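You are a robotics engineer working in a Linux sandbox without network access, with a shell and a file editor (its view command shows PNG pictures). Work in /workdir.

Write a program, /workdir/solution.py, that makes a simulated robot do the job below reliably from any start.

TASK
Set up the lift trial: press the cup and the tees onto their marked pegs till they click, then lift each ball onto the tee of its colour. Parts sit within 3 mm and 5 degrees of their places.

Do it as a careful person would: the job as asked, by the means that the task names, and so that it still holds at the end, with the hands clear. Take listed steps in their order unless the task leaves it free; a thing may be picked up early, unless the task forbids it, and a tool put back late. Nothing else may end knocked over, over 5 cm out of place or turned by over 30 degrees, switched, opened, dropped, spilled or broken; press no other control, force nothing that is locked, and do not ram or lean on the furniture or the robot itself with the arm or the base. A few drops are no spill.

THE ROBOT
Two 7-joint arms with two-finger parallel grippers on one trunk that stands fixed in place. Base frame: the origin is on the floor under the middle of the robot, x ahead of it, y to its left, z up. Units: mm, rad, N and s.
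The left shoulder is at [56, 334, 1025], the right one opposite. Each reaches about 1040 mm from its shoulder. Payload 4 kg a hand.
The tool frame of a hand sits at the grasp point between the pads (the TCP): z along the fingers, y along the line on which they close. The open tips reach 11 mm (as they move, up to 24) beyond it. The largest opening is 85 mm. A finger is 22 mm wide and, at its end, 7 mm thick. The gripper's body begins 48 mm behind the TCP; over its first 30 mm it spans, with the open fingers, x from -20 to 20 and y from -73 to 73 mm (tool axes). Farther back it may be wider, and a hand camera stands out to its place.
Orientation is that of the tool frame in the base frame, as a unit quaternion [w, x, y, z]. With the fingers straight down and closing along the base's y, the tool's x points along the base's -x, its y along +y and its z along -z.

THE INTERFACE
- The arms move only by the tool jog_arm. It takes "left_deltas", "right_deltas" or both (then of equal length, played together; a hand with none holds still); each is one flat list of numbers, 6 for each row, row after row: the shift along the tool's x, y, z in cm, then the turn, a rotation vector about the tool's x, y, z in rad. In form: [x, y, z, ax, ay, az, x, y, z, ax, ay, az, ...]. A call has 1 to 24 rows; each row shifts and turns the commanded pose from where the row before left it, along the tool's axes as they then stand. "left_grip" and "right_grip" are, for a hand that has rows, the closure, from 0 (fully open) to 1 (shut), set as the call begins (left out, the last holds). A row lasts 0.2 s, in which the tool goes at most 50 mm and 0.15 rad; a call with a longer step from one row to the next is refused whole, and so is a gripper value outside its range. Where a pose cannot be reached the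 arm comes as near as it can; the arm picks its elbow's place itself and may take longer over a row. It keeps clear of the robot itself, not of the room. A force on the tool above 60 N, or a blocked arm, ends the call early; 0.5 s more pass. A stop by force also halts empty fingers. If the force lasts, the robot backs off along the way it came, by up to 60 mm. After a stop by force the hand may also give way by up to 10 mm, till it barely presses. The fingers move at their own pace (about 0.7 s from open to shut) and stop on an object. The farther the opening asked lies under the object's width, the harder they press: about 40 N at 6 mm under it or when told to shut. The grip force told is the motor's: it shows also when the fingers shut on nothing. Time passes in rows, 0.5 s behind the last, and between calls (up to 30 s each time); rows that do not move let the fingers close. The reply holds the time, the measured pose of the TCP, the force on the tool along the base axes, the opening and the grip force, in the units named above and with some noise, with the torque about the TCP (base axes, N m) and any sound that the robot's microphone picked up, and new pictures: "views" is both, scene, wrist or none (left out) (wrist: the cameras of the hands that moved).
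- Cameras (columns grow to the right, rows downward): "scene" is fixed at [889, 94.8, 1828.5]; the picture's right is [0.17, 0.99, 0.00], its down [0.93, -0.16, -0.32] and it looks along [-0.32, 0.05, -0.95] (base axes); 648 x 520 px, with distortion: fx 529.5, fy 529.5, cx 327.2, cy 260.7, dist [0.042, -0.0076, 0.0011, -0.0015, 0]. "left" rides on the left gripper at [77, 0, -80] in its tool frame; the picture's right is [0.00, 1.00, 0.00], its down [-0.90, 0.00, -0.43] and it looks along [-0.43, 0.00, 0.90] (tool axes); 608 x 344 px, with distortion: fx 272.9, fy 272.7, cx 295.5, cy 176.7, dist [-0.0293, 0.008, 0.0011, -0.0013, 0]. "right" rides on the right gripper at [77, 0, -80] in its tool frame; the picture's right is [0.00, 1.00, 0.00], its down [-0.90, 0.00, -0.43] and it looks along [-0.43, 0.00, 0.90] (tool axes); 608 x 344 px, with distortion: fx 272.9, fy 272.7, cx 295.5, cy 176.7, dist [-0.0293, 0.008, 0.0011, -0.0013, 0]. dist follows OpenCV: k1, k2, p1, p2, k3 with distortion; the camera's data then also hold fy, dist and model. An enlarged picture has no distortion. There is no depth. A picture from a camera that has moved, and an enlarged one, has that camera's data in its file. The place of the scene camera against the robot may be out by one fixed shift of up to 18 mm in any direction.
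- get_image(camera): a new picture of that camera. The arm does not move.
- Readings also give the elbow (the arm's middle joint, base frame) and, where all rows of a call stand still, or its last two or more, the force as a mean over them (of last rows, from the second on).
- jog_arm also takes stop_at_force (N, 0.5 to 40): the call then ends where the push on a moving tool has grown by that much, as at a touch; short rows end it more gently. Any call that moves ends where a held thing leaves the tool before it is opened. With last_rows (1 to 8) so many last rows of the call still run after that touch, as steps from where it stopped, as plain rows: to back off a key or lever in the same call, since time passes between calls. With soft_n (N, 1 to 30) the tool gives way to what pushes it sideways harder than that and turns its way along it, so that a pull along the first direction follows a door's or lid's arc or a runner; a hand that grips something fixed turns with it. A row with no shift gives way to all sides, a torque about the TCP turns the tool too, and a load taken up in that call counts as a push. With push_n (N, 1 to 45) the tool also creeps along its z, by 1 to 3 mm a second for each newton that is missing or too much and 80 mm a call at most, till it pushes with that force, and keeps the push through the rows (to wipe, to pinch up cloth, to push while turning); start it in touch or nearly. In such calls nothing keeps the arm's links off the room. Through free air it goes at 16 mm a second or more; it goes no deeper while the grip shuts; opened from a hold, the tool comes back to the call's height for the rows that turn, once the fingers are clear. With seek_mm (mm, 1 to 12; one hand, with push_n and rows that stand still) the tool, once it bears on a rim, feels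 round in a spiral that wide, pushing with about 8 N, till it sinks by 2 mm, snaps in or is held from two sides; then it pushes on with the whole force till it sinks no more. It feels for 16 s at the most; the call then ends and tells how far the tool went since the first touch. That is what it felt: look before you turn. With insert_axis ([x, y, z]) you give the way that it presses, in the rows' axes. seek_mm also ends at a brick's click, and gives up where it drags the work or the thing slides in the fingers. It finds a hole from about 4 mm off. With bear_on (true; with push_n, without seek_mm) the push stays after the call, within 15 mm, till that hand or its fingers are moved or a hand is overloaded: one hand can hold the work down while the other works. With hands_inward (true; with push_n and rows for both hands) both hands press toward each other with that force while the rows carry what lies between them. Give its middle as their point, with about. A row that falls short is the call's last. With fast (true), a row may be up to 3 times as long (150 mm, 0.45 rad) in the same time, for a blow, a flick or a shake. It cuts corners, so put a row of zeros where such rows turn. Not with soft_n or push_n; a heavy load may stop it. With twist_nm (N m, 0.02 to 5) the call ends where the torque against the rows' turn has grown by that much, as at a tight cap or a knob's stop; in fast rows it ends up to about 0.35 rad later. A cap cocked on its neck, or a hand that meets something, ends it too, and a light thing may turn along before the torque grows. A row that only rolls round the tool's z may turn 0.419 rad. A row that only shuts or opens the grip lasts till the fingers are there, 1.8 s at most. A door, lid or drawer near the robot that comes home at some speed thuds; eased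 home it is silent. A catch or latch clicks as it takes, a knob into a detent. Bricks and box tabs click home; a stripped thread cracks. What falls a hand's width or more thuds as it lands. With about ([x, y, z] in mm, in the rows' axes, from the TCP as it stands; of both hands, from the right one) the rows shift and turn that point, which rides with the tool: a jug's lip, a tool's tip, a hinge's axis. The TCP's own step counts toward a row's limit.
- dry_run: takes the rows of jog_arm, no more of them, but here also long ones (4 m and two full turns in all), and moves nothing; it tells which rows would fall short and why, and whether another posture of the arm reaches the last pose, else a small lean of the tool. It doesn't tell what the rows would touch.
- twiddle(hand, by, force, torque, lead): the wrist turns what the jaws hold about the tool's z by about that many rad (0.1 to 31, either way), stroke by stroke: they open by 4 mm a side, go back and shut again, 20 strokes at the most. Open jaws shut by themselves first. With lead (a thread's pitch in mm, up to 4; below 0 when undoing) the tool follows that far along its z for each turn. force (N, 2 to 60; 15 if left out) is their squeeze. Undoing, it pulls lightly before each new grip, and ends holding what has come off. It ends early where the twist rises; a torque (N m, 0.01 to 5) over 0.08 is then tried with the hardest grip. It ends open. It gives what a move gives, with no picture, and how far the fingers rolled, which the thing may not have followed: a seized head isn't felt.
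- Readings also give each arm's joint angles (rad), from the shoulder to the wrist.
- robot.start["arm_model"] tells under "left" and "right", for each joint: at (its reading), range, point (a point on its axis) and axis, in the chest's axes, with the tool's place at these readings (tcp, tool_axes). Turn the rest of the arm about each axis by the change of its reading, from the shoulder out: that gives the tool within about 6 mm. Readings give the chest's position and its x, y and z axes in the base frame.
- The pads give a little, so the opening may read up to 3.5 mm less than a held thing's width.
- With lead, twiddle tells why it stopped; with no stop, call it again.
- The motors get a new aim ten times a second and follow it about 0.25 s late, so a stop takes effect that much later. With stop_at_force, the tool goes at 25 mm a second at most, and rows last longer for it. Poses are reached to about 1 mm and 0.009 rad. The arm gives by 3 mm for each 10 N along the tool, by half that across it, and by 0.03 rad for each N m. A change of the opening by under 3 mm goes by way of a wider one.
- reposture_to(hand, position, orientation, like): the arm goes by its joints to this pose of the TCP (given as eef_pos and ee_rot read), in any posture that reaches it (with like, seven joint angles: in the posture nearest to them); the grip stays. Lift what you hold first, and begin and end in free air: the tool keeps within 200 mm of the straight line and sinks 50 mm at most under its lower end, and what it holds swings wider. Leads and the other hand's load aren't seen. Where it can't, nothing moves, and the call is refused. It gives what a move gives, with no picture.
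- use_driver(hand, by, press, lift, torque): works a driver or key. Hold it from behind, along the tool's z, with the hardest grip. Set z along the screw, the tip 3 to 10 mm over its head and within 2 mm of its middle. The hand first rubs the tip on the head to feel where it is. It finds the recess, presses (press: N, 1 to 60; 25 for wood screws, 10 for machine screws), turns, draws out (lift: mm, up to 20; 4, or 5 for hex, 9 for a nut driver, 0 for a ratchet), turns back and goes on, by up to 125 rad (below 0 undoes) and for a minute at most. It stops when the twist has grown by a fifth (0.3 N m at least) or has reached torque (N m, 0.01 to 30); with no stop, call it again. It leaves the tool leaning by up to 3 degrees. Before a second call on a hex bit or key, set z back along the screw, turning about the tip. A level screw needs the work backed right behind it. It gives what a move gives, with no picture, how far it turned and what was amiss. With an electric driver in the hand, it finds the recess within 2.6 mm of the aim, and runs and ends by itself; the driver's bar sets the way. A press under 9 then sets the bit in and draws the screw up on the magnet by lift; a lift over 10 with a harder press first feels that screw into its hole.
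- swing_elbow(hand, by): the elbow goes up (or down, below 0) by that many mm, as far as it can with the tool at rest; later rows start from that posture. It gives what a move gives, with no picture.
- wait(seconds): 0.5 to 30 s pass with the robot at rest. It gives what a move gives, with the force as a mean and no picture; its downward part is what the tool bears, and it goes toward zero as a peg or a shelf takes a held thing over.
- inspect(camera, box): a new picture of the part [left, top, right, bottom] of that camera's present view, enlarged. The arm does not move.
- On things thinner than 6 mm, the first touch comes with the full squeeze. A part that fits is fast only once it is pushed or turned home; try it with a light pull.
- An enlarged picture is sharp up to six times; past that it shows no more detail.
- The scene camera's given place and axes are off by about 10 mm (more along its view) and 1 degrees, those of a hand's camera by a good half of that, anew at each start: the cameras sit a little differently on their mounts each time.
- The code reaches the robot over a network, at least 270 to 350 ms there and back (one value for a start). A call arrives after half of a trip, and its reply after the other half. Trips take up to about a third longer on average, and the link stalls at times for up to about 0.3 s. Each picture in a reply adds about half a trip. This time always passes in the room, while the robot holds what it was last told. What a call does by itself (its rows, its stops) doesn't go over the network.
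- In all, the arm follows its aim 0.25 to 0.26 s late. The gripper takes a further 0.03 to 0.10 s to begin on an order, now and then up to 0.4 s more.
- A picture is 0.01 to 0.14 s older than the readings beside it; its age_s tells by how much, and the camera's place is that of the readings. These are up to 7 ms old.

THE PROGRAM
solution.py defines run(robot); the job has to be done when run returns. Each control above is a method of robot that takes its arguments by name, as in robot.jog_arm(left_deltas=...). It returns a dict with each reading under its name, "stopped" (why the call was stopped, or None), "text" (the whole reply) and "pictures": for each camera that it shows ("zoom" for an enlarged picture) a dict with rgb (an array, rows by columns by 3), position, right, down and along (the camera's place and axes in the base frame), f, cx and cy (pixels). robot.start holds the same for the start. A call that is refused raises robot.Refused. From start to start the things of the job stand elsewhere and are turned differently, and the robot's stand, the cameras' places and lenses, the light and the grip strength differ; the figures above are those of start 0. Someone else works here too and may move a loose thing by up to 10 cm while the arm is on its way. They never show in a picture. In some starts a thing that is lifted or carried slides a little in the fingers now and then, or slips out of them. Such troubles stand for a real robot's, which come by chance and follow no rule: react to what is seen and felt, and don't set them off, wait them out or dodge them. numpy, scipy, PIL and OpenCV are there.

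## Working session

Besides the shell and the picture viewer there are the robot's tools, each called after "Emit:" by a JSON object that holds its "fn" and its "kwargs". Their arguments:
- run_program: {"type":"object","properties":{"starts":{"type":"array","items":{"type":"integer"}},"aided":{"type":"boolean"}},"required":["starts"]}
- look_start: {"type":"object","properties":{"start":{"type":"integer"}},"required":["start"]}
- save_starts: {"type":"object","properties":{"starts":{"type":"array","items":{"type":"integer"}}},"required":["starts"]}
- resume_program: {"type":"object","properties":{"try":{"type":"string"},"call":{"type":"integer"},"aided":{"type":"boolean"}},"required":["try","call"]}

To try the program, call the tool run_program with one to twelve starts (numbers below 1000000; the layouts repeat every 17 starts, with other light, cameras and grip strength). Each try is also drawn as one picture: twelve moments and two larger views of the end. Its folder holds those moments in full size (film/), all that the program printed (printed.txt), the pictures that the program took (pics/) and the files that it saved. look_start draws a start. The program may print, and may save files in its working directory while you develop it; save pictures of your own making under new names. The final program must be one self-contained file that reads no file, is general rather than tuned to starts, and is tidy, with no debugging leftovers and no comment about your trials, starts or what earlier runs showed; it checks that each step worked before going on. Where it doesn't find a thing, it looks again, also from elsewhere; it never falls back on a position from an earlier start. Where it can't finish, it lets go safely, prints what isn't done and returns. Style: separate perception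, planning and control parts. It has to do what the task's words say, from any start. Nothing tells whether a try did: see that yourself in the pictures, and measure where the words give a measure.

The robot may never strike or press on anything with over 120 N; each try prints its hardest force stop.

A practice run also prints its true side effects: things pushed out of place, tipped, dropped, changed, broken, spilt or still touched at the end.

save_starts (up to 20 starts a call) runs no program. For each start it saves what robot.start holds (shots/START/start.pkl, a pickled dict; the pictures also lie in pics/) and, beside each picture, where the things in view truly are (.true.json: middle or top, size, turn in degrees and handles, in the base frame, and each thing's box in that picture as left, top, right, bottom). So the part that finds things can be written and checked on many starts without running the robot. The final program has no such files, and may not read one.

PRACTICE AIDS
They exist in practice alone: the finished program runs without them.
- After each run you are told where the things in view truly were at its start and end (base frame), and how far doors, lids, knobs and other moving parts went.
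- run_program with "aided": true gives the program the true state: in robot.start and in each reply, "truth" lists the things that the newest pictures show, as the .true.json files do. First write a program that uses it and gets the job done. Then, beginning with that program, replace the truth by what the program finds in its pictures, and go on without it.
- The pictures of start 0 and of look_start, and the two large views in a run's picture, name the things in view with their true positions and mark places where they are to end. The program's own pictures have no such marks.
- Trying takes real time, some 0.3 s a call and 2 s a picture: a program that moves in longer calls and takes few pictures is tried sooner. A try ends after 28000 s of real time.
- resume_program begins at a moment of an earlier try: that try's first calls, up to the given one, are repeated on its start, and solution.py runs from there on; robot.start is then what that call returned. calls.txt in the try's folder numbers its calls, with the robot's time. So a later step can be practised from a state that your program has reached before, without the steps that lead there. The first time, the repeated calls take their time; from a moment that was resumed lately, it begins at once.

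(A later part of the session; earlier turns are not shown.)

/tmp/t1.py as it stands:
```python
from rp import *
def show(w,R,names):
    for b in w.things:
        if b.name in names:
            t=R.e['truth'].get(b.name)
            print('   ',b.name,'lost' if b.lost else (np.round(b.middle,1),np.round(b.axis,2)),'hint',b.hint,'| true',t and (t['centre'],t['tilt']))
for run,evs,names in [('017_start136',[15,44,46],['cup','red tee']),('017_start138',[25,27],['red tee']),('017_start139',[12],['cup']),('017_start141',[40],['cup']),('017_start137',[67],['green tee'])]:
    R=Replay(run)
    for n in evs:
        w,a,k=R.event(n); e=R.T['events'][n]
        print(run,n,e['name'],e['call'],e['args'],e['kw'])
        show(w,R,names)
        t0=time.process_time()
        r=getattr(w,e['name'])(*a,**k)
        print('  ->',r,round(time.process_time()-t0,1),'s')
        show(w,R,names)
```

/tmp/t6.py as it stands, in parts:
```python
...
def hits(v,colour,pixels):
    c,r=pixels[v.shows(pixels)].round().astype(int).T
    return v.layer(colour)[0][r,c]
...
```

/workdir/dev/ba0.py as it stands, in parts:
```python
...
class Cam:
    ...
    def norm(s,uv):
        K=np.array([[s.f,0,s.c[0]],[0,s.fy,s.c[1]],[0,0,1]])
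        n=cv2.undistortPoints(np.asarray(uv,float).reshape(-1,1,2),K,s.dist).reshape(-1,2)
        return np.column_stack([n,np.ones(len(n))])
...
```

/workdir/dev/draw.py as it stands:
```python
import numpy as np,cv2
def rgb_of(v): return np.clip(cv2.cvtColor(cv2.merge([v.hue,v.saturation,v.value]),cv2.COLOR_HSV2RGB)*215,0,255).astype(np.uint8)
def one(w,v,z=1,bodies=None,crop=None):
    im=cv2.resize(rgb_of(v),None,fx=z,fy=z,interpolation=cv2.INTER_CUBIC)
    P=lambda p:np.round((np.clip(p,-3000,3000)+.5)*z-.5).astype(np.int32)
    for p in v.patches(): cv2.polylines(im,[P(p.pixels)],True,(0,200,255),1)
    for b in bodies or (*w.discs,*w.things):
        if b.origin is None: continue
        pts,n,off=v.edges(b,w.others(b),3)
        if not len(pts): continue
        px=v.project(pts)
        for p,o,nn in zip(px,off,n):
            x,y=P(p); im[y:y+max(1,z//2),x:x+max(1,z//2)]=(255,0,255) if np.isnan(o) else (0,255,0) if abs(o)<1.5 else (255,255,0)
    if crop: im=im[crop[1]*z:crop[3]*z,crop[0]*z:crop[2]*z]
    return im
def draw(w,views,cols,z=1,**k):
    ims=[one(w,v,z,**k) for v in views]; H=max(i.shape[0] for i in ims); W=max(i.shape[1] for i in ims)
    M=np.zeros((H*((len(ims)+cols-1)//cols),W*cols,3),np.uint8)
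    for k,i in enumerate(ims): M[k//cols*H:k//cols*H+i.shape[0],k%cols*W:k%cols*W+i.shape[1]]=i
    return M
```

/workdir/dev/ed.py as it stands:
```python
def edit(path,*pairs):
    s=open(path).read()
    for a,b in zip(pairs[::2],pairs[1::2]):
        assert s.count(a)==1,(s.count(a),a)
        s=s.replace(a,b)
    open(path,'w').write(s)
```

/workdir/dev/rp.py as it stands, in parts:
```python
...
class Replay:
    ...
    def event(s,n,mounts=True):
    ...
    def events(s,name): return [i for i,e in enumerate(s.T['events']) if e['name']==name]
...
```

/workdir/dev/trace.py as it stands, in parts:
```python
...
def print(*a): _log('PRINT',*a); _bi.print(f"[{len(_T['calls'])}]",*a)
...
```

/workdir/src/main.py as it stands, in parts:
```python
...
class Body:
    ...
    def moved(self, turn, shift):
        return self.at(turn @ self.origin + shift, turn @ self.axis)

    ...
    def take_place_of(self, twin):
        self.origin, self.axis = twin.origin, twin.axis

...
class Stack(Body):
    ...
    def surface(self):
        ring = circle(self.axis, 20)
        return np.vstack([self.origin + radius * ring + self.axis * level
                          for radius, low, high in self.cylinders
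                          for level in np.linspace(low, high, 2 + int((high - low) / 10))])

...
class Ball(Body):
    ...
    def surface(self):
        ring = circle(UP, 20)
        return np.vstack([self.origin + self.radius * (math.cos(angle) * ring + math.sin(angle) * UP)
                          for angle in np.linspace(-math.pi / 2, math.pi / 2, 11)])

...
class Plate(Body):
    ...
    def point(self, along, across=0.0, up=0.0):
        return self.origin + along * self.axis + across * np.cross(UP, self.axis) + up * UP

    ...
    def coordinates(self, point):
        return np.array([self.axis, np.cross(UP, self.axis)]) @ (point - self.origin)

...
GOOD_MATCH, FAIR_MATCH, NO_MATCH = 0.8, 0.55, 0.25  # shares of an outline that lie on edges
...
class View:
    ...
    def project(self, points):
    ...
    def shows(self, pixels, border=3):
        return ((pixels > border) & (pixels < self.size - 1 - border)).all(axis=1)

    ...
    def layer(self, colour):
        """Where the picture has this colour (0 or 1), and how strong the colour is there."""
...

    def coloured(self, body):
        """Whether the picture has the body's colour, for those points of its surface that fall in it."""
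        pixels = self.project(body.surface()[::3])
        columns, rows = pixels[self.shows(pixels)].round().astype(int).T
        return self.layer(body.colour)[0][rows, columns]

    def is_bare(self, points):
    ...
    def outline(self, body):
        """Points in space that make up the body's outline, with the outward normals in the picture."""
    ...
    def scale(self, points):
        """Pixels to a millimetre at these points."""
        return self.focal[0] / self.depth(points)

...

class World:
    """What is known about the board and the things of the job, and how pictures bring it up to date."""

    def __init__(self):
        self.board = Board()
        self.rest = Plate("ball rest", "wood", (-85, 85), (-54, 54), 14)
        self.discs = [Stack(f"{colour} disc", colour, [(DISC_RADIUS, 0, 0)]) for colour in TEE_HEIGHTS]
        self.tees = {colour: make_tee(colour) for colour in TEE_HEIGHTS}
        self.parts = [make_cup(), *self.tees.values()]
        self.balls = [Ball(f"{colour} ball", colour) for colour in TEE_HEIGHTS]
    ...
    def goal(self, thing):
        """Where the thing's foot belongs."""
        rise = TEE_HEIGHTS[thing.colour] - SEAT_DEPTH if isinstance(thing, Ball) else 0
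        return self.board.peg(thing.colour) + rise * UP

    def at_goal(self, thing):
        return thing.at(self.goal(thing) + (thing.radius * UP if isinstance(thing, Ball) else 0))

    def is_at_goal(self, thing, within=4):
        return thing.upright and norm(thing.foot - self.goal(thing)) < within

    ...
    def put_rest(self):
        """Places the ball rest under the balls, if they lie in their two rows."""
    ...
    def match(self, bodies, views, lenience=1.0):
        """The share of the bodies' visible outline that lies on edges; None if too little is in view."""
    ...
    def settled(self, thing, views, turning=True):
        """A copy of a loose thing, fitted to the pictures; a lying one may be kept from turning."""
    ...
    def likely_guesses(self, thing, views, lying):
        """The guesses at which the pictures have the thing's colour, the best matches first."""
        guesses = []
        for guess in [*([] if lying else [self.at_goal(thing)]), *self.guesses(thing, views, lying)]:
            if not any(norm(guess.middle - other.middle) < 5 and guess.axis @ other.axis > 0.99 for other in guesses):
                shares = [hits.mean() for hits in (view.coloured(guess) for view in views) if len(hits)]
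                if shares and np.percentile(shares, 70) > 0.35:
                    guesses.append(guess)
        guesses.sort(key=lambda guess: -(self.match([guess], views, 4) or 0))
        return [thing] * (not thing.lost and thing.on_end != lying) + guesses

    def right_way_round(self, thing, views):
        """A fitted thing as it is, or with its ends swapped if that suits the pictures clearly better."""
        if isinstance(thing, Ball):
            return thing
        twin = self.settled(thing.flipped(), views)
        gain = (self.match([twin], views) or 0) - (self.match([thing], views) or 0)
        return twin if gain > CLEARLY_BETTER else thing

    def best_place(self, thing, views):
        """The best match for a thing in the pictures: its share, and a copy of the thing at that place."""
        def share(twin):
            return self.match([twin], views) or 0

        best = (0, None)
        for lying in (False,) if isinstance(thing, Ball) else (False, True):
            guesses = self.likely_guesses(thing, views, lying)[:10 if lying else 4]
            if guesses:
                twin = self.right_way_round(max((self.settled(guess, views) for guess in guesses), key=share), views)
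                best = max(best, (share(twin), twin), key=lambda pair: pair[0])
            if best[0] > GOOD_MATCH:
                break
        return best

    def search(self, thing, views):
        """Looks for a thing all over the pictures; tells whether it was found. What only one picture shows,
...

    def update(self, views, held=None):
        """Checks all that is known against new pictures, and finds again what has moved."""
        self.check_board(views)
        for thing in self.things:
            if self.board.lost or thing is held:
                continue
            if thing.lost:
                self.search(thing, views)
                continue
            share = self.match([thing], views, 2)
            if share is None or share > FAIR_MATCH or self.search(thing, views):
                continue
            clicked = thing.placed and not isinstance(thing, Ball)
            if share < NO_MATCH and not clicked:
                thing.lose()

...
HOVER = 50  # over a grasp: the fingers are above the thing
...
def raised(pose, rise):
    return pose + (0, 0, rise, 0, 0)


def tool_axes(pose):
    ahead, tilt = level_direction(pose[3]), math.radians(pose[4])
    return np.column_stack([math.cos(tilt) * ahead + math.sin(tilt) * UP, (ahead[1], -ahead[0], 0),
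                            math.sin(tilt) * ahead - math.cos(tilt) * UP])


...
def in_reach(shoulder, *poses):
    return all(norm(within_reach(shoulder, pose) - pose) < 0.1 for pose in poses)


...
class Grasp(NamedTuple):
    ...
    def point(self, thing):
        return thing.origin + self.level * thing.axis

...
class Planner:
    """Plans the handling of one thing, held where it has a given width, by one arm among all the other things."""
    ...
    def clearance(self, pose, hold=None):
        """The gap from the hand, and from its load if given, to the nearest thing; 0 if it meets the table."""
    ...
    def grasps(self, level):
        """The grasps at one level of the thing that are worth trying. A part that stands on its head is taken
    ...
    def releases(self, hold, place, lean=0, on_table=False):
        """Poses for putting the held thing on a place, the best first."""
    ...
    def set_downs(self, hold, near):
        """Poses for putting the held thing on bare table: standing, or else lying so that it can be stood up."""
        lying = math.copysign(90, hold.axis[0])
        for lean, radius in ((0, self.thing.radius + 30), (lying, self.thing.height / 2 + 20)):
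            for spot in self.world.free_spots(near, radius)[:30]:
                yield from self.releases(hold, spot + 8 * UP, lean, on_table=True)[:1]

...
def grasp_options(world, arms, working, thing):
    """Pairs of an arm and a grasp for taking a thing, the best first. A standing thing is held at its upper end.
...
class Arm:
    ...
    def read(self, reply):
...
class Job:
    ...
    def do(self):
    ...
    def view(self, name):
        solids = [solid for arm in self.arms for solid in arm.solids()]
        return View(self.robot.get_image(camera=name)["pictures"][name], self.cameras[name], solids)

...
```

```bash
cd /workdir && cp src/main.py /tmp/main_before3.py && cat > /tmp/e.py <<'EOF'
from ed import edit
edit('/workdir/src/main.py',
'''    def coloured(self, body):
        """Whether the picture has the body's colour, for those points of its surface that fall in it."""
        pixels = self.project(body.surface()[::3])
        columns, rows = pixels[self.shows(pixels)].round().astype(int).T
        return self.layer(body.colour)[0][rows, columns]
''',
'''    def share_of(self, colour, pixels):
        columns, rows = pixels[self.shows(pixels)].round().astype(int).T
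        return self.layer(colour)[0][rows, columns].sum() / max(len(rows), 1)

    def contrast(self, body):
        """How much more of the body's colour the picture has at its place than round it; None if out of view."""
        points, normals = self.outline(body)
        if not len(points):
            return None
        around = self.project(points) + 14 * normals * self.scale(points)[:, None]
        return self.share_of(body.colour, self.project(body.surface()[::3])) - self.share_of(body.colour, around)
''',
'''        """The guesses at which the pictures have the thing's colour, the best matches first."""
        guesses = []
        for guess in [*([] if lying else [self.at_goal(thing)]), *self.guesses(thing, views, lying)]:
            if not any(norm(guess.middle - other.middle) < 5 and guess.axis @ other.axis > 0.99 for other in guesses):
                shares = [hits.mean() for hits in (view.coloured(guess) for view in views) if len(hits)]
                if shares and np.percentile(shares, 70) > 0.35:
                    guesses.append(guess)
        guesses.sort(key=lambda guess: -(self.match([guess], views, 4) or 0))
        return [thing] * (not thing.lost and thing.on_end != lying) + guesses
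''',
'''        """The thing's last place, and the guesses at which its colour stands out in the pictures, the best first."""
        rated = {}
        for guess in [*([] if lying else [self.at_goal(thing)]), *self.guesses(thing, views, lying)]:
            if not any(norm(guess.middle - other.middle) < 5 and guess.axis @ other.axis > 0.99 for other in rated):
                contrasts = [contrast for contrast in (view.contrast(guess) for view in views) if contrast is not None]
                rated[guess] = sum(contrasts) / (len(contrasts) + 1)
        likely = sorted((guess for guess in rated if rated[guess] > 0.08), key=rated.get, reverse=True)
        return [thing] * (not thing.lost and thing.on_end != lying) + likely
''')
EOF
dev/py /tmp/e.py && dev/py /tmp/t1.py | grep -A3 -e '->' | grep -v '^0\|^--' | cut -c1-170
cat > /tmp/t8.py <<'EOF'
from rp import *
for d in sorted(glob.glob('/workdir/runs/01[567]_*'))[int(sys.argv[1])::2]:
    R=Replay(d)
    n=R.events('update')[0]
    w,a,k=R.event(n); t0=time.process_time(); w.update(*a,**k)
    errs=[(b.name,'lost') if b.lost else (b.name,np.round(b.middle-R.e['truth'][b.name]['centre'],1)) for b in w.things if b.lost or not b.upright or (b.name in R.e['truth'] and norm(b.middle-R.e['truth'][b.name]['centre'])>3)]
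    print(d[-8:],round(time.process_time()-t0,1),errs,flush=True)
EOF
(dev/py /tmp/t8.py 0 > /tmp/o0 & dev/py /tmp/t8.py 1 > /tmp/o1; wait; sort /tmp/o0 /tmp/o1)
```

```text
  -> None 9.7 s
    cup (array([ 674.9, -137.5,  765. ]), array([-0.84,  0.17,  0.52])) hint [ 666.68 -141.34  758.59] | true ([674.0, -138.0, 764.0], 59)
    red tee (array([654.8,   5.1, 747.5]), array([0., 0., 1.])) hint None | true ([655.0, 5.0, 748.0], 0)
  -> None 0.9 s
    cup (array([633.5, -89.6, 758.4]), array([ 0.01, -1.  ,  0.01])) hint [632.49 -89.59 758.8 ] | true ([633.0, -89.0, 757.0], 90)
    red tee (array([671.8, 130.6, 747.7]), array([ 0.,  0., -1.])) hint [672.09 129.04 747.7 ] | true ([673.0, 131.0, 747.0], 180)
  -> True 0.1 s
    cup (array([633.5, -89.6, 758.4]), array([ 0.01, -1.  ,  0.01])) hint [632.49 -89.59 758.8 ] | true ([633.0, -89.0, 757.0], 90)
    red tee (array([673.7, 130.7, 747.7]), array([ 0.,  0., -1.])) hint [672.09 129.04 747.7 ] | true ([673.0, 131.0, 747.0], 180)
  -> None 0.9 s
    red tee (array([629.2, 108.5, 747.7]), array([ 0.,  0., -1.])) hint [627.62 109.17 747.74] | true ([629.0, 108.0, 747.0], 180)
    red tee (array([630.6, 108.5, 748. ]), array([0., 0., 1.])) hint [627.62 109.17 747.74] | true ([629.0, 108.0, 747.0], 180)
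  -> True 0.1 s
    red tee (array([629.2, 108.2, 747.7]), array([ 0.,  0., -1.])) hint [627.62 109.17 747.74] | true ([629.0, 108.0, 747.0], 180)
    cup lost hint [694.07 -58.88 759.04] | true ([693.0, -59.0, 766.0], 48)
  -> None 7.0 s
    cup lost hint [694.07 -58.88 759.04] | true ([693.0, -59.0, 766.0], 48)
    cup lost hint [ 669.3  -155.58  860.37] | true ([367.0, -858.0, 33.0], 0)
  -> None 0.5 s
    cup lost hint [ 727.39 -143.    774.72] | true ([367.0, -858.0, 33.0], 0)
    green tee (array([675.6, -71. , 746.7]), array([ 0.  , -1.  , -0.02])) hint [675.09 -71.8  749.08] | true ([675.0, -71.0, 745.0], 92)
  -> None 0.4 s
    green tee (array([675.6, -71. , 746.7]), array([ 0.  , -1.  , -0.02])) hint [675.09 -71.8  749.08] | true ([675.0, -71.0, 745.0], 92)
start120 55.6 []
start121 19.3 []
start122 19.4 []
start123 52.7 []
start124 18.6 []
start125 19.4 []
start126 18.2 []
start127 52.9 []
start128 47.7 []
start129 48.8 []
start130 21.6 [('green ball', 'lost'), ('blue ball', array([ 0. ,  3.2, -2.1]))]
start131 17.0 []
start132 59.7 []
start133 57.4 [('green ball', array([-0.5,  3.3, -2.3])), ('blue ball', array([-0.6,  2.4, -1.9]))]
start134 21.4 []
start135 19.9 []
start136 58.5 []
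start137 18.4 []
start138 16.3 []
start139 16.2 []
start140 49.7 []
start141 16.6 []
start142 53.8 []
start143 54.3 []
```

```bash
cd /workdir && cat > /tmp/t9.py <<'EOF'
from rp import *
R=Replay('017_start139'); w,a,k=R.event(12); views=a[0]; cup=w.parts[0]
true=np.array(R.e['truth']['cup']['centre'])
gs=w.likely_guesses(cup,views,True); print(len(gs))
for i,g in enumerate(gs[:40]):
    cs=[v.contrast(g) for v in views]
    t=w.settled(g,views) if norm(g.middle-true)<40 else None
    print(i,np.round(g.middle),np.round(g.axis,2),[c and round(float(c),2) for c in cs],round(w.match([g],views,4) or 0,2),t and (np.round(t.middle),np.round(t.axis,2),round(w.match([t],views),2)))
R=Replay('016_start130'); n=R.events('update')[0]; w,a,k=R.event(n); views=a[0]
for b in w.balls:
    true=np.array(R.e['truth'][b.name]['centre'])
    gs=w.likely_guesses(b,views,False); print(b.name,true,len(gs))
    for i,g in enumerate(gs[:6]):
        t=w.settled(g,views)
        print('  ',np.round(g.middle),[c and round(float(c),2) for c in [v.contrast(g) for v in views]],round(w.match([g],views,4) or 0,2),np.round(t.middle),round(w.match([t],views) or 0,2))
    w.search(b,views)
EOF
dev/py /tmp/t9.py; grep -m1 "ev5 update" runs/016_start130/trace.txt | cut -c1-300
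```

```text
233
0 [683. -60. 764.] [-0.76  0.31  0.57] [0.49, 0.55, 0.48] 0.59 (array([675., -59., 765.]), array([-0.89,  0.22,  0.4 ]), np.float64(0.41))
1 [683. -60. 764.] [-0.76 -0.31  0.57] [0.43, 0.58, 0.38] 0.72 (array([687., -59., 764.]), array([-0.9 , -0.33,  0.3 ]), np.float64(0.45))
2 [683. -60. 759.] [-0.92 -0.38  0.  ] [0.42, 0.51, 0.42] 0.69 (array([683., -60., 762.]), array([-0.93, -0.35,  0.1 ]), np.float64(0.45))
3 [ 852. -353.  759.] [-0.94  0.33  0.  ] [0.48, 0.46, 0.37] 0.56 None
4 [683. -60. 764.] [ 0.76 -0.31  0.57] [0.43, 0.49, 0.37] 0.67 (array([693., -67., 768.]), array([ 0.63, -0.39,  0.67]), np.float64(0.45))
5 [970.  47. 764.] [-0.81 -0.11  0.57] [None, 0.59, 0.36] 0.47 None
6 [677. -65. 764.] [-0.73  0.36  0.57] [0.34, 0.51, 0.4] 0.53 (array([675., -62., 765.]), array([-0.91, -0.06,  0.42]), np.float64(0.38))
7 [ 888. -347.  759.] [0.24 0.97 0.  ] [0.52, 0.42, 0.28] 0.43 None
8 [683. -60. 764.] [-0.31  0.76  0.57] [0.43, 0.29, 0.5] 0.5 (array([679., -53., 767.]), array([-0.19,  0.76,  0.62]), np.float64(0.31))
9 [ 866. -346.  764.] [-0.76 -0.31  0.57] [0.45, 0.26, 0.51] 0.44 None
10 [683. -60. 759.] [-0.92  0.38  0.  ] [0.37, 0.41, 0.43] 0.61 (array([674., -58., 762.]), array([-0.92,  0.34,  0.18]), np.float64(0.35))
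11 [677. -65. 764.] [-0.78 -0.26  0.57] [0.4, 0.46, 0.35] 0.59 (array([676., -63., 765.]), array([-0.88, -0.3 ,  0.38]), np.float64(0.35))
12 [683. -60. 759.] [0.92 0.38 0.  ] [0.44, 0.48, 0.28] 0.77 (array([687., -59., 763.]), array([ 0.86,  0.48, -0.15]), np.float64(0.46))
13 [ 852. -353.  764.] [-0.77  0.27  0.57] [0.37, 0.42, 0.41] 0.5 None
14 [ 888. -347.  759.] [ 0.97 -0.24  0.  ] [0.52, 0.48, 0.18] 0.5 None
15 [ 888. -347.  764.] [0.7  0.42 0.57] [0.4, 0.44, 0.35] 0.43 None
16 [677. -65. 759.] [-0.95 -0.32  0.  ] [0.36, 0.41, 0.41] 0.59 (array([676., -64., 760.]), array([-0.91, -0.41,  0.05]), np.float64(0.35))
17 [683. -60. 764.] [0.76 0.31 0.57] [0.43, 0.45, 0.29] 0.78 (array([693., -58., 767.]), array([0.68, 0.35, 0.64]), np.float64(0.69))
18 [ 852. -353.  759.] [0.9  0.43 0.  ] [0.43, 0.29, 0.44] 0.43 None
19 [677. -65. 759.] [-0.9   0.44  0.  ] [0.34, 0.45, 0.37] 0.55 (array([674., -59., 763.]), array([-0.9 ,  0.42, -0.14]), np.float64(0.32))
20 [683. -60. 764.] [-0.31 -0.76  0.57] [0.39, 0.43, 0.29] 0.5 (array([689., -64., 768.]), array([-0.54, -0.67,  0.51]), np.float64(0.34))
21 [683. -60. 759.] [0.38 0.92 0.  ] [0.33, 0.46, 0.33] 0.51 (array([685., -58., 761.]), array([ 0.24,  0.97, -0.07]), np.float64(0.28))
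22 [ 852. -353.  759.] [-0.9  -0.43  0.  ] [0.34, 0.28, 0.43] 0.43 None
23 [ 852. -353.  764.] [0.27 0.77 0.57] [0.17, 0.47, 0.41] 0.48 None
24 [ 888. -347.  759.] [-0.86 -0.51  0.  ] [0.4, 0.42, 0.23] 0.47 None
25 [677. -65. 764.] [ 0.73 -0.36  0.57] [0.31, 0.52, 0.2] 0.58 (array([672., -59., 766.]), array([ 0.83, -0.18,  0.53]), np.float64(0.36))
26 [683. -60. 764.] [0.31 0.76 0.57] [0.43, 0.35, 0.25] 0.47 (array([685., -56., 768.]), array([0.34, 0.61, 0.72]), np.float64(0.23))
27 [970.  47. 764.] [-0.65  0.5   0.57] [None, 0.41, 0.35] 0.44 None
28 [970.  47. 764.] [-0.11  0.81  0.57] [None, 0.45, 0.31] 0.46 None
29 [ 888. -347.  764.] [-0.42  0.7   0.57] [0.49, 0.26, 0.25] 0.35 None
30 [ 866. -346.  764.] [0.32 0.76 0.57] [0.41, 0.24, 0.35] 0.47 None
31 [677. -65. 764.] [-0.36 -0.73  0.57] [0.38, 0.31, 0.3] 0.4 (array([681., -65., 764.]), array([-0.76, -0.55,  0.34]), np.float64(0.31))
32 [677. -65. 764.] [-0.26  0.78  0.57] [0.32, 0.38, 0.29] 0.49 (array([678., -75., 766.]), array([-0.51,  0.67,  0.53]), np.float64(0.24))
33 [683. -60. 759.] [-0.38 -0.92  0.  ] [0.36, 0.32, 0.32] 0.5 (array([694., -61., 761.]), array([-0.35, -0.93,  0.13]), np.float64(0.42))
34 [677. -65. 764.] [0.78 0.26 0.57] [0.34, 0.37, 0.27] 0.7 (array([676., -63., 765.]), array([0.85, 0.3 , 0.43]), np.float64(0.41))
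35 [ 888. -347.  759.] [-0.97  0.24  0.  ] [0.43, 0.28, 0.27] 0.45 None
36 [970.  47. 764.] [0.81 0.11 0.57] [None, 0.5, 0.23] 0.43 None
37 [ 888. -347.  764.] [0.2  0.79 0.57] [0.44, 0.33, 0.2] 0.44 None
38 [860. -45. 759.] [-1.   -0.04  0.  ] [0.31, 0.12, 0.54] 0.53 None
39 [ 888. -347.  759.] [-0.24 -0.97  0.  ] [0.41, 0.33, 0.23] 0.39 None
red ball [697. 326. 764.] 6
   [697. 333. 757.] [0.97, None, 0.84, None, None, 1.0, 0.7, None, 0.82] 0.96 [697. 326. 763.] 0.92
   [630.  63. 757.] [0.62, np.float64(0.0), 0.66, 0.41, 0.66, 0.76, 0.55, 0.74, 0.61] 0.86 [627.  65. 750.] 0.48
   [625.  65. 757.] [0.66, np.float64(0.0), 0.64, 0.32, 0.66, 0.66, 0.55, 0.88, 0.64] 0.81 [627.  65. 750.] 0.48
   [639.  66. 757.] [0.65, np.float64(0.0), 0.46, 0.51, 0.58, 0.72, 0.3, 0.55, 0.57] 0.59 [627.  65. 750.] 0.48
   [620.  51. 757.] [0.28, np.float64(0.0), 0.3, -0.03, 0.3, 0.21, 0.38, 0.33, 0.36] 0.29 [627.  65. 750.] 0.47
   [737. 150. 793.] [0.1, -0.04, -0.08, None, 0.12, 0.07, -0.12, 0.36, 0.58] 0 [737. 150. 793.] 0
yellow ball [632. 334. 764.] 7
   [641. 149. 757.] [0.74, 0.78, 0.59, None, 0.78, 0.76, 0.74, 0.86, 0.68] 0.71 [643. 144. 756.] 0.4
   [643. 144. 757.] [0.78, 0.72, 0.7, None, 0.77, 0.7, 0.64, 0.92, 0.66] 0.74 [640. 147. 750.] 0.41
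   [631. 344. 757.] [0.65, None, np.float64(0.0), None, None, 0.22, 0.76, None, 0.81] 0.87 [631. 335. 764.] 0.79
   [632. 338. 757.] [0.57, None, np.float64(0.0), None, None, 0.23, 0.61, None, 0.97] 0.78 [631. 335. 764.] 0.79
   [656. 137. 757.] [0.52, 0.51, 0.43, None, 0.44, 0.5, 0.16, 0.39, 0.42] 0.4 [640. 147. 750.] 0.41
   [624. 332. 757.] [0.42, None, np.float64(0.0), None, None, 0.11, 0.49, None, 0.74] 0.64 [631. 335. 764.] 0.79
green ball [731. 375. 764.] 9
   [654. -86. 757.] [0.6, 0.77, 0.59, 0.58, 0.69, 0.82, 0.67, -0.1, 0.77] 0.75 [651. -88. 750.] 0.4
   [662. -86. 757.] [0.55, 0.68, 0.52, 0.61, 0.54, 0.7, 0.82, -0.07, 0.66] 0.62 [651. -88. 750.] 0.4
   [649. -97. 757.] [0.77, 0.72, 0.29, 0.55, 0.84, 0.74, 0.34, -0.0, 0.68] 0.51 [652. -88. 750.] 0.4
   [642. -94. 757.] [0.72, 0.61, 0.28, 0.57, 0.82, 0.66, 0.4, -0.06, 0.65] 0.5 [652. -88. 750.] 0.4
   [736. 390. 757.] [1.0, None, None, None, None, None, 0.58, np.float64(0.0), 0.55] 0.81 [731. 376. 763.] 0.92
   [731. 379. 757.] [0.67, None, 0.22, None, None, None, 0.57, np.float64(0.0), 0.92] 0.95 [731. 376. 763.] 0.92
blue ball [666. 384. 764.] 10
   [665. 395. 757.] [0.76, None, None, None, None, None, 0.59, None, 0.69] 0.94 [666. 387. 762.] 0.84
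   [ 753. -279.  757.] [None, 0.04, 0.61, 0.74, 0.64, None, 0.63, 0.64, 0.64] 0.61 [ 754. -280.  750.] 0.27
   [ 753. -286.  757.] [None, 0.23, 0.52, 0.51, 0.51, None, 0.47, 0.51, 0.76] 0.51 [ 753. -278.  750.] 0.29
   [665. 387. 757.] [0.64, None, np.float64(0.0), None, None, None, 0.55, None, 0.84] 0.89 [666. 387. 762.] 0.84
   [ 752. -291.  757.] [None, 0.24, 0.38, 0.48, 0.46, None, 0.26, 0.48, 0.66] 0.45 [ 759. -295.  750.] 0.17
   [ 925. -273.  757.] [None, 0.16, 0.5, 0.2, 0.76, None, 0.26, 0.45, 0.58] 0.48 [ 926. -282.  750.] 0.15
purple ball [663. 277. 764.] 8
   [662. 283. 757.] [0.95, 0.9, 0.84, None, 0.85, 0.85, 0.84, None, 0.8] 0.97 [662. 277. 764.] 0.92
   [ 687. -349.  757.] [0.59, None, 0.52, 0.65, 0.53, None, 0.63, None, 0.58] 0.56 [ 686. -355.  750.] 0.18
   [ 691. -324.  757.] [0.66, np.float64(0.0), 0.42, 0.58, 0.5, None, 0.2, 0.52, 0.31] 0.54 [ 685. -346.  750.] 0.26
   [ 682. -361.  757.] [0.43, None, 0.41, 0.27, 0.51, None, 0.38, None, 0.41] 0.44 [ 676. -346.  778.] 0.27
   [669. 264. 757.] [0.35, 0.08, 0.39, None, 0.5, 0.37, 0.34, None, 0.41] 0.31 [662. 277. 764.] 0.92
   [ 683. -319.  757.] [0.29, None, 0.43, 0.32, 0.39, None, 0.36, 0.26, 0.23] 0.52 [ 685. -346.  750.] 0.26
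[ 34 t= 71.3] ev5 update None 21.4s red ball:[0.1, 0.3, -0.6] yellow ball:[-1.0, 1.2, 0.2] green ball:[-0.4, 0.9, -0.6] blue ball:[0.0, 3.2, -2.1] purple ball:[-1.2, 0.4, -0.0] cup:[-0.4, -0.2, 0.3] red tee:[-0.4, 0.3, -0.2] yellow tee:[-0.3, -0.0, 0.3] green tee:[-0.3, 0.0, -0.2] blue tee:[-0.1, 0.
```

```bash
cd /workdir && cat > /tmp/e.py <<'EOF'
from ed import edit
edit('/workdir/src/main.py',
'''        """The thing's last place, and the guesses at which its colour stands out in the pictures, the best first."""
''','''        """The thing's last place, then the guesses at which its colour stands out and its outline suits best."""
''',
'''        likely = sorted((guess for guess in rated if rated[guess] > 0.08), key=rated.get, reverse=True)
''','''        likely = sorted((guess for guess in rated if rated[guess] > 0.08), key=rated.get)[-40:]
        likely.sort(key=lambda guess: -rated[guess] - (self.match([guess], views, 4) or 0))
''')
EOF
dev/py /tmp/e.py && dev/py /tmp/t1.py | grep -A2 -e '->' | grep -v '^0\|^--' | cut -c1-170
(dev/py /tmp/t8.py 0 > /tmp/o0 & dev/py /tmp/t8.py 1 > /tmp/o1; wait; sort /tmp/o0 /tmp/o1)
```

```text
  -> None 0.9 s
    cup lost hint [957.11 653.23 763.2 ] | true ([674.0, -138.0, 764.0], 59)
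    red tee (array([654.8,   5.1, 747.5]), array([0., 0., 1.])) hint None | true ([655.0, 5.0, 748.0], 0)
  -> None 0.6 s
    cup (array([633.5, -89.6, 758.4]), array([ 0.01, -1.  ,  0.01])) hint [632.49 -89.59 758.8 ] | true ([633.0, -89.0, 757.0], 90)
    red tee (array([671.8, 130.6, 747.7]), array([ 0.,  0., -1.])) hint [672.09 129.04 747.7 ] | true ([673.0, 131.0, 747.0], 180)
  -> True 0.1 s
    cup (array([633.5, -89.6, 758.4]), array([ 0.01, -1.  ,  0.01])) hint [632.49 -89.59 758.8 ] | true ([633.0, -89.0, 757.0], 90)
    red tee (array([673.7, 130.7, 747.7]), array([ 0.,  0., -1.])) hint [672.09 129.04 747.7 ] | true ([673.0, 131.0, 747.0], 180)
  -> None 0.6 s
    red tee (array([629.2, 108.5, 747.7]), array([ 0.,  0., -1.])) hint [627.62 109.17 747.74] | true ([629.0, 108.0, 747.0], 180)
  -> True 0.1 s
    red tee (array([629.2, 108.2, 747.7]), array([ 0.,  0., -1.])) hint [627.62 109.17 747.74] | true ([629.0, 108.0, 747.0], 180)
  -> None 7.4 s
    cup (array([692.7, -58.1, 767.3]), array([0.68, 0.35, 0.64])) hint [694.07 -58.88 759.04] | true ([693.0, -59.0, 766.0], 48)
  -> None 0.5 s
    cup lost hint [ 727.39 -143.    774.72] | true ([367.0, -858.0, 33.0], 0)
  -> None 0.3 s
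    green tee (array([675.6, -71. , 746.7]), array([ 0.  , -1.  , -0.02])) hint [675.09 -71.8  749.08] | true ([675.0, -71.0, 745.0], 92)
start120 50.3 []
start121 15.7 []
start122 22.1 []
start123 50.3 []
start124 20.4 []
start125 24.2 []
start126 20.3 []
start127 55.6 []
start128 54.2 []
start129 58.3 []
start130 25.7 [('blue ball', array([ 0. ,  3.2, -2.1]))]
start131 24.1 []
start132 67.8 []
start133 57.0 [('green ball', array([-0.5,  3.3, -2.3])), ('blue ball', array([-0.6,  2.4, -1.8]))]
start134 21.5 []
start135 18.3 []
start136 57.4 []
start137 21.9 []
start138 23.5 []
start139 18.1 []
start140 61.9 []
start141 22.9 []
start142 64.0 []
start143 59.6 []
```

```bash
cd /workdir && cat > /tmp/e.py <<'EOF'
from ed import edit
s=open('/workdir/src/main.py').read()
a=s.index('    def best_place(self, thing, views):'); b=s.index('    def update(self, views, held=None):')
new='''    def finding(self, thing, twin, views):
        """Judges a fitted place of a thing. It takes two pictures to be sure of one far from its last place."""
        share = self.match([twin], views) or 0
        near = not thing.lost and norm(twin.middle - thing.middle) < 130
        sure = share > FAIR_MATCH and (near or sum((self.match([twin], [view]) or 0) > FAIR_MATCH for view in views) > 1)
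        return Finding(sure, share, twin)

    def best_finding(self, thing, views):
        best = Finding(False, 0, None)
        for lying in (False,) if isinstance(thing, Ball) else (False, True):
            guesses = self.likely_guesses(thing, views, lying)[:10 if lying else 4]
            findings = [self.finding(thing, self.settled(guess, views), views) for guess in guesses]
            if findings:
                twin = self.right_way_round(max(findings, key=Finding.rank).twin, views)
                best = max(best, self.finding(thing, twin, views), key=Finding.rank)
            if best.sure and best.share > GOOD_MATCH:
                break
        return best

    def search(self, thing, views):
        """Looks for a thing all over the pictures; tells whether it was found. A doubtful place is kept as a hint."""
        sure, share, twin = self.best_finding(thing, views)
        if sure:
            thing.placed = (thing.placed or isinstance(thing, Ball)) and self.is_at_goal(twin, within=15)
            thing.take_place_of(self.at_goal(thing) if thing.placed else twin)
        elif share > FAIR_MATCH:
            thing.hint = twin.middle
        return sure

'''
s=s[:a]+new+s[b:]
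open('/workdir/src/main.py','w').write(s)
edit('/workdir/src/main.py','''class World:
''','''class Finding(NamedTuple):
    """A copy of a thing at a place where pictures show it, and how well they do."""

    sure: bool
    share: float
    twin: Body

    def rank(self):
        return self.sure, self.share


class World:
''')
EOF
dev/py /tmp/e.py && dev/py /tmp/t1.py | grep -A1 -e '->' | grep -v '^0\|^--' | cut -c1-170; ls runs/017_start136 runs/017_start136/pics | head -20
```

```text
  -> None 11.0 s
    cup (array([ 674.9, -137.5,  765. ]), array([-0.84,  0.17,  0.52])) hint [ 666.68 -141.34  758.59] | true ([674.0, -138.0, 764.0], 59)
  -> None 0.7 s
    cup (array([633.5, -89.6, 758.4]), array([ 0.01, -1.  ,  0.01])) hint [632.49 -89.59 758.8 ] | true ([633.0, -89.0, 757.0], 90)
  -> True 0.1 s
    cup (array([633.5, -89.6, 758.4]), array([ 0.01, -1.  ,  0.01])) hint [632.49 -89.59 758.8 ] | true ([633.0, -89.0, 757.0], 90)
  -> None 0.8 s
    red tee (array([629.2, 108.5, 747.7]), array([ 0.,  0., -1.])) hint [627.62 109.17 747.74] | true ([629.0, 108.0, 747.0], 180)
  -> True 0.1 s
    red tee (array([629.2, 108.2, 747.7]), array([ 0.,  0., -1.])) hint [627.62 109.17 747.74] | true ([629.0, 108.0, 747.0], 180)
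  -> None 9.1 s
    cup (array([692.7, -58.1, 767.3]), array([0.68, 0.35, 0.64])) hint [694.07 -58.88 759.04] | true ([693.0, -59.0, 766.0], 48)
  -> None 0.6 s
    cup lost hint [ 727.39 -143.    774.72] | true ([367.0, -858.0, 33.0], 0)
  -> None 0.3 s
    green tee (array([675.6, -71. , 746.7]), array([ 0.  , -1.  , -0.02])) hint [675.09 -71.8  749.08] | true ([675.0, -71.0, 745.0], 92)
runs/017_start136:
calls.txt
film
film.png
pics
printed.txt
solution.py
trace.pkl
trace.txt

runs/017_start136/pics:
000_left.json
000_left.png
000_right.json
000_right.png
000_scene.json
000_scene.png
007_scene.json
007_scene.png
010_left.json
```

View /workdir/start0/pics/000_scene.png

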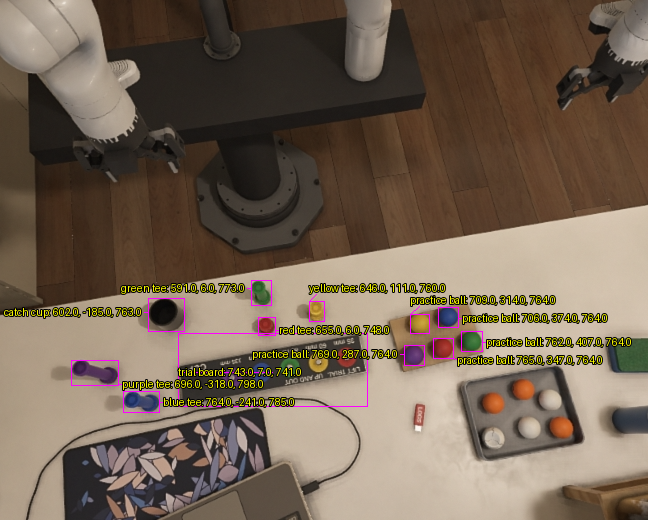

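```bash
cd /workdir && cat > /tmp/t10.py <<'EOF'
from rp import *
class A:
    def __init__(s,side,sh): s.side=side; s.shoulder=np.array(sh,float)
arms=[A('right',(56,-334,1025)),A('left',(56,334,1025))]
for run,n,name in [('017_start136',15,'cup'),('017_start136',44,'red tee'),('017_start136',44,'cup'),('017_start138',25,'red tee'),('017_start139',12,'cup'),('017_start137',67,'green tee')]:
    R=Replay(run); w,a,k=R.event(n); w.update(*a,**k); thing=R.B[name]
    w.overview=[R.view(i) for i,v in enumerate(R.T['views']) if v['cam']=='scene'][1]
    w.put_rest()
    t0=time.process_time()
    opts=grasp_options(w,arms,None,thing)
    print(run,name,np.round(thing.middle),np.round(thing.axis,2),len(opts),round(time.process_time()-t0,1))
    for arm,g in opts[:4]:
        pose=g.pose(thing); pl=Planner(w,arm.shoulder,thing,g.width)
        hold=thing.moved(tool_axes(pose).T,-tool_axes(pose).T@pose[:3])
        rel=pl.releases(hold,w.goal(thing)); t0=time.process_time()
        sd=[] if rel else list(itertools.islice(pl.set_downs(hold,thing.middle),1))
        print(f"   {arm.side:5s} lvl={g.level} w={g.width} floor={g.floor:.1f} h={g.heading:5.0f} t={g.tilt} back={(g.point(thing)-pose[:3])@tool_axes(pose)[:,2]:.1f} clear={pl.clearance(pose):.1f} rel={len(rel)}",rel[:1],sd,sd and np.round(hold.moved(tool_axes(sd[0]),0).axis,2),round(time.process_time()-t0,1))
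EOF
dev/py /tmp/t10.py
```

```text
017_start136 cup [ 675. -138.  765.] [-0.84  0.17  0.52] 14 1.1
   right lvl=53 w=56 floor=750.0 h=  168 t=-30 back=6.0 clear=12.0 rel=16 [array([ 743.79, -144.73,  799.77,   15.39,   28.6 ])] [] [] 0.0
   right lvl=53 w=56 floor=750.0 h=  168 t=-20 back=6.0 clear=12.0 rel=13 [array([ 742.95, -144.96,  799.19,   15.39,   38.6 ])] [] [] 0.0
   right lvl=53 w=56 floor=750.0 h=  168 t=-40 back=6.0 clear=12.0 rel=15 [array([ 744.72, -144.48,  800.18,   15.39,   18.6 ])] [] [] 0.0
   right lvl=53 w=56 floor=750.0 h=  168 t=-10 back=6.0 clear=12.0 rel=11 [array([ 742.22, -145.16,  798.47,   15.39,   48.6 ])] [] [] 0.0
017_start136 red tee [672. 131. 748.] [ 0.  0. -1.] 5 0.4
   left  lvl=6.0 w=32 floor=745.7 h=   32 t=55 back=15.7 clear=5.2 rel=0 [] [array([ 594.6 ,  149.56,  767.04, -147.32,  -35.  ])] [0.84 0.54 0.  ] 0.4
   right lvl=6.0 w=32 floor=745.7 h=   27 t=55 back=15.7 clear=2.7 rel=0 [] [] [] 1.7
   left  lvl=6.0 w=32 floor=745.7 h= -108 t=55 back=15.7 clear=6.4 rel=0 [] [array([ 594.6 ,  149.56,  767.04, -147.32,  -35.  ])] [0.84 0.54 0.  ] 0.4
   left  lvl=6.0 w=32 floor=745.7 h=   62 t=-35 back=14.7 clear=7.8 rel=0 [] [array([592.02, 147.9 , 762.64,  32.68,  55.  ])] [ 0.84  0.54 -0.  ] 0.4
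017_start136 cup [633. -90. 758.] [ 0.01 -1.    0.01] 16 1.3
   right lvl=53 w=56 floor=733.0 h=  -89 t=-40 back=6.0 clear=12.0 rel=10 [array([ 742.27, -145.32,  798.39,   15.37,   49.57])] [] [] 0.0
   right lvl=53 w=56 floor=733.0 h=  -89 t=-30 back=6.0 clear=12.0 rel=10 [array([ 741.69, -145.48,  797.54,   15.37,   59.57])] [] [] 0.0
   right lvl=53 w=56 floor=733.0 h=  -89 t=-20 back=6.0 clear=12.0 rel=10 [array([ 741.25, -145.6 ,  796.59,   15.37,   69.57])] [] [] 0.0
   right lvl=25 w=56 floor=732.8 h=   91 t=30 back=6.0 clear=12.0 rel=0 [] [array([636.44, -85.61, 771.37,  52.94,  30.43])] [-0.6 -0.8  0. ] 0.4
017_start138 red tee [629. 109. 748.] [ 0.  0. -1.] 4 0.3
   left  lvl=6.0 w=32 floor=745.7 h=  -51 t=55 back=15.7 clear=12.0 rel=0 [] [array([ 615.59,   93.18,  767.07, -131.47,  -35.  ])] [0.66 0.75 0.  ] 0.3
   left  lvl=6.0 w=32 floor=745.7 h=  -61 t=55 back=15.7 clear=12.0 rel=0 [] [array([ 615.59,   93.18,  767.07, -131.47,  -35.  ])] [0.66 0.75 0.  ] 0.3
   left  lvl=6.0 w=32 floor=745.7 h=  -71 t=55 back=15.7 clear=12.0 rel=0 [] [array([ 615.59,   93.18,  767.07, -131.47,  -35.  ])] [0.66 0.75 0.  ] 0.3
   left  lvl=6.0 w=32 floor=745.7 h=  -81 t=55 back=15.7 clear=9.1 rel=0 [] [array([ 615.59,   93.18,  767.07, -131.47,  -35.  ])] [0.66 0.75 0.  ] 0.3
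017_start139 cup [693. -58. 767.] [0.68 0.35 0.64] 1 0.7
   right lvl=53 w=56 floor=754.6 h=   27 t=10 back=6.0 clear=4.3 rel=8 [array([ 748.16, -147.3 ,  798.05,   15.1 ,   60.04])] [] [] 0.0
017_start137 green tee [676. -71. 747.] [ 0.   -1.   -0.02] 0 2.4
```

```bash
cd /workdir && cat > /tmp/t11.py <<'EOF'
from rp import *
R=Replay('017_start137'); w,a,k=R.event(67); w.update(*a,**k); thing=R.B['green tee']
print('board coords',w.board.coordinates(thing.origin),w.board.coordinates(thing.origin+85*thing.axis),w.board.coordinates(np.zeros(3)),w.table,w.board.origin)
for b in w.things: print(b.name,b.lost or np.round(b.middle),b.placed)
for sh in [(56,-334,1025),(56,334,1025)]:
  for level,width in thing.grips:
    pl=Planner(w,np.array(sh,float),thing,width)
    for g in pl.grasps(level):
        if g.tilt in (0,) and abs(g.heading)<200:
            p=g.pose(thing)
            print(sh[1],level,round(g.floor,1),round(g.heading),g.tilt,np.round(p[:3]),in_reach(pl.shoulder,p,raised(p,HOVER)),[round(float(pl.clearance(raised(p,r))),1) for r in (0,20,45,75,115)])
Image.fromarray(draw(w,a[0][:2],2,1)).save('/workdir/v/a.png')
EOF
dev/py /tmp/t11.py
```

```text
board coords [165.72 -65.56] [250.65 -62.72] [ 157.09 -741.54] 730.3569550900611 [745.83 135.23 741.66]
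red ball [683. 303. 764.] False
yellow ball [632. 262. 764.] False
green ball [670. 362. 763.] False
blue ball [619. 321. 764.] False
purple ball [695. 244. 764.] False
cup [ 737. -165.  775.] True
red tee [746. 135. 759.] True
yellow tee [744.  77. 772.] True
green tee [676. -71. 747.] False
blue tee [741. -39. 797.] True
purple tee [739. -97. 809.] True
-334 81.5 734.2 -90 0 [ 676. -110.  758.] True [0.0, 0.0, 0.0, 0.0, 12.0]
-334 81.5 734.2 90 0 [ 676. -110.  758.] True [0.0, 0.0, 0.0, 0.0, 12.0]
-334 81.5 744.2 -90 0 [ 676. -110.  768.] True [0.0, 0.0, 0.0, 0.0, 12.0]
-334 81.5 744.2 90 0 [ 676. -110.  768.] True [0.0, 0.0, 0.0, 0.0, 12.0]
-334 42.5 739.2 -90 0 [676. -71. 763.] True [0.0, 0.0, 0.0, 0.0, 12.0]
-334 42.5 739.2 90 0 [676. -71. 763.] True [0.0, 0.0, 0.0, 0.0, 12.0]
-334 42.5 744.2 -90 0 [676. -71. 768.] True [0.0, 0.0, 0.0, 0.0, 12.0]
-334 42.5 744.2 90 0 [676. -71. 768.] True [0.0, 0.0, 0.0, 0.0, 12.0]
-334 6.0 734.0 -90 0 [675. -34. 758.] True [0.0, 0.0, 0.0, 1.2, 12.0]
-334 6.0 734.0 90 0 [675. -34. 758.] True [0.0, 0.0, 0.0, 1.2, 12.0]
-334 6.0 744.2 -90 0 [675. -34. 768.] True [0.0, 0.0, 0.0, 10.2, 12.0]
-334 6.0 744.2 90 0 [675. -34. 768.] True [0.0, 0.0, 0.0, 10.2, 12.0]
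334 81.5 734.2 -90 0 [ 676. -110.  758.] False [0.0, 0.0, 0.0, 0.0, 12.0]
334 81.5 734.2 90 0 [ 676. -110.  758.] False [0.0, 0.0, 0.0, 0.0, 12.0]
334 81.5 744.2 -90 0 [ 676. -110.  768.] False [0.0, 0.0, 0.0, 0.0, 12.0]
334 81.5 744.2 90 0 [ 676. -110.  768.] False [0.0, 0.0, 0.0, 0.0, 12.0]
334 42.5 739.2 -90 0 [676. -71. 763.] False [0.0, 0.0, 0.0, 0.0, 12.0]
334 42.5 739.2 90 0 [676. -71. 763.] False [0.0, 0.0, 0.0, 0.0, 12.0]
334 42.5 744.2 -90 0 [676. -71. 768.] False [0.0, 0.0, 0.0, 0.0, 12.0]
334 42.5 744.2 90 0 [676. -71. 768.] False [0.0, 0.0, 0.0, 0.0, 12.0]
334 6.0 734.0 -90 0 [675. -34. 758.] False [0.0, 0.0, 0.0, 1.2, 12.0]
334 6.0 734.0 90 0 [675. -34. 758.] False [0.0, 0.0, 0.0, 1.2, 12.0]
334 6.0 744.2 -90 0 [675. -34. 768.] False [0.0, 0.0, 0.0, 10.2, 12.0]
334 6.0 744.2 90 0 [675. -34. 768.] False [0.0, 0.0, 0.0, 10.2, 12.0]
```

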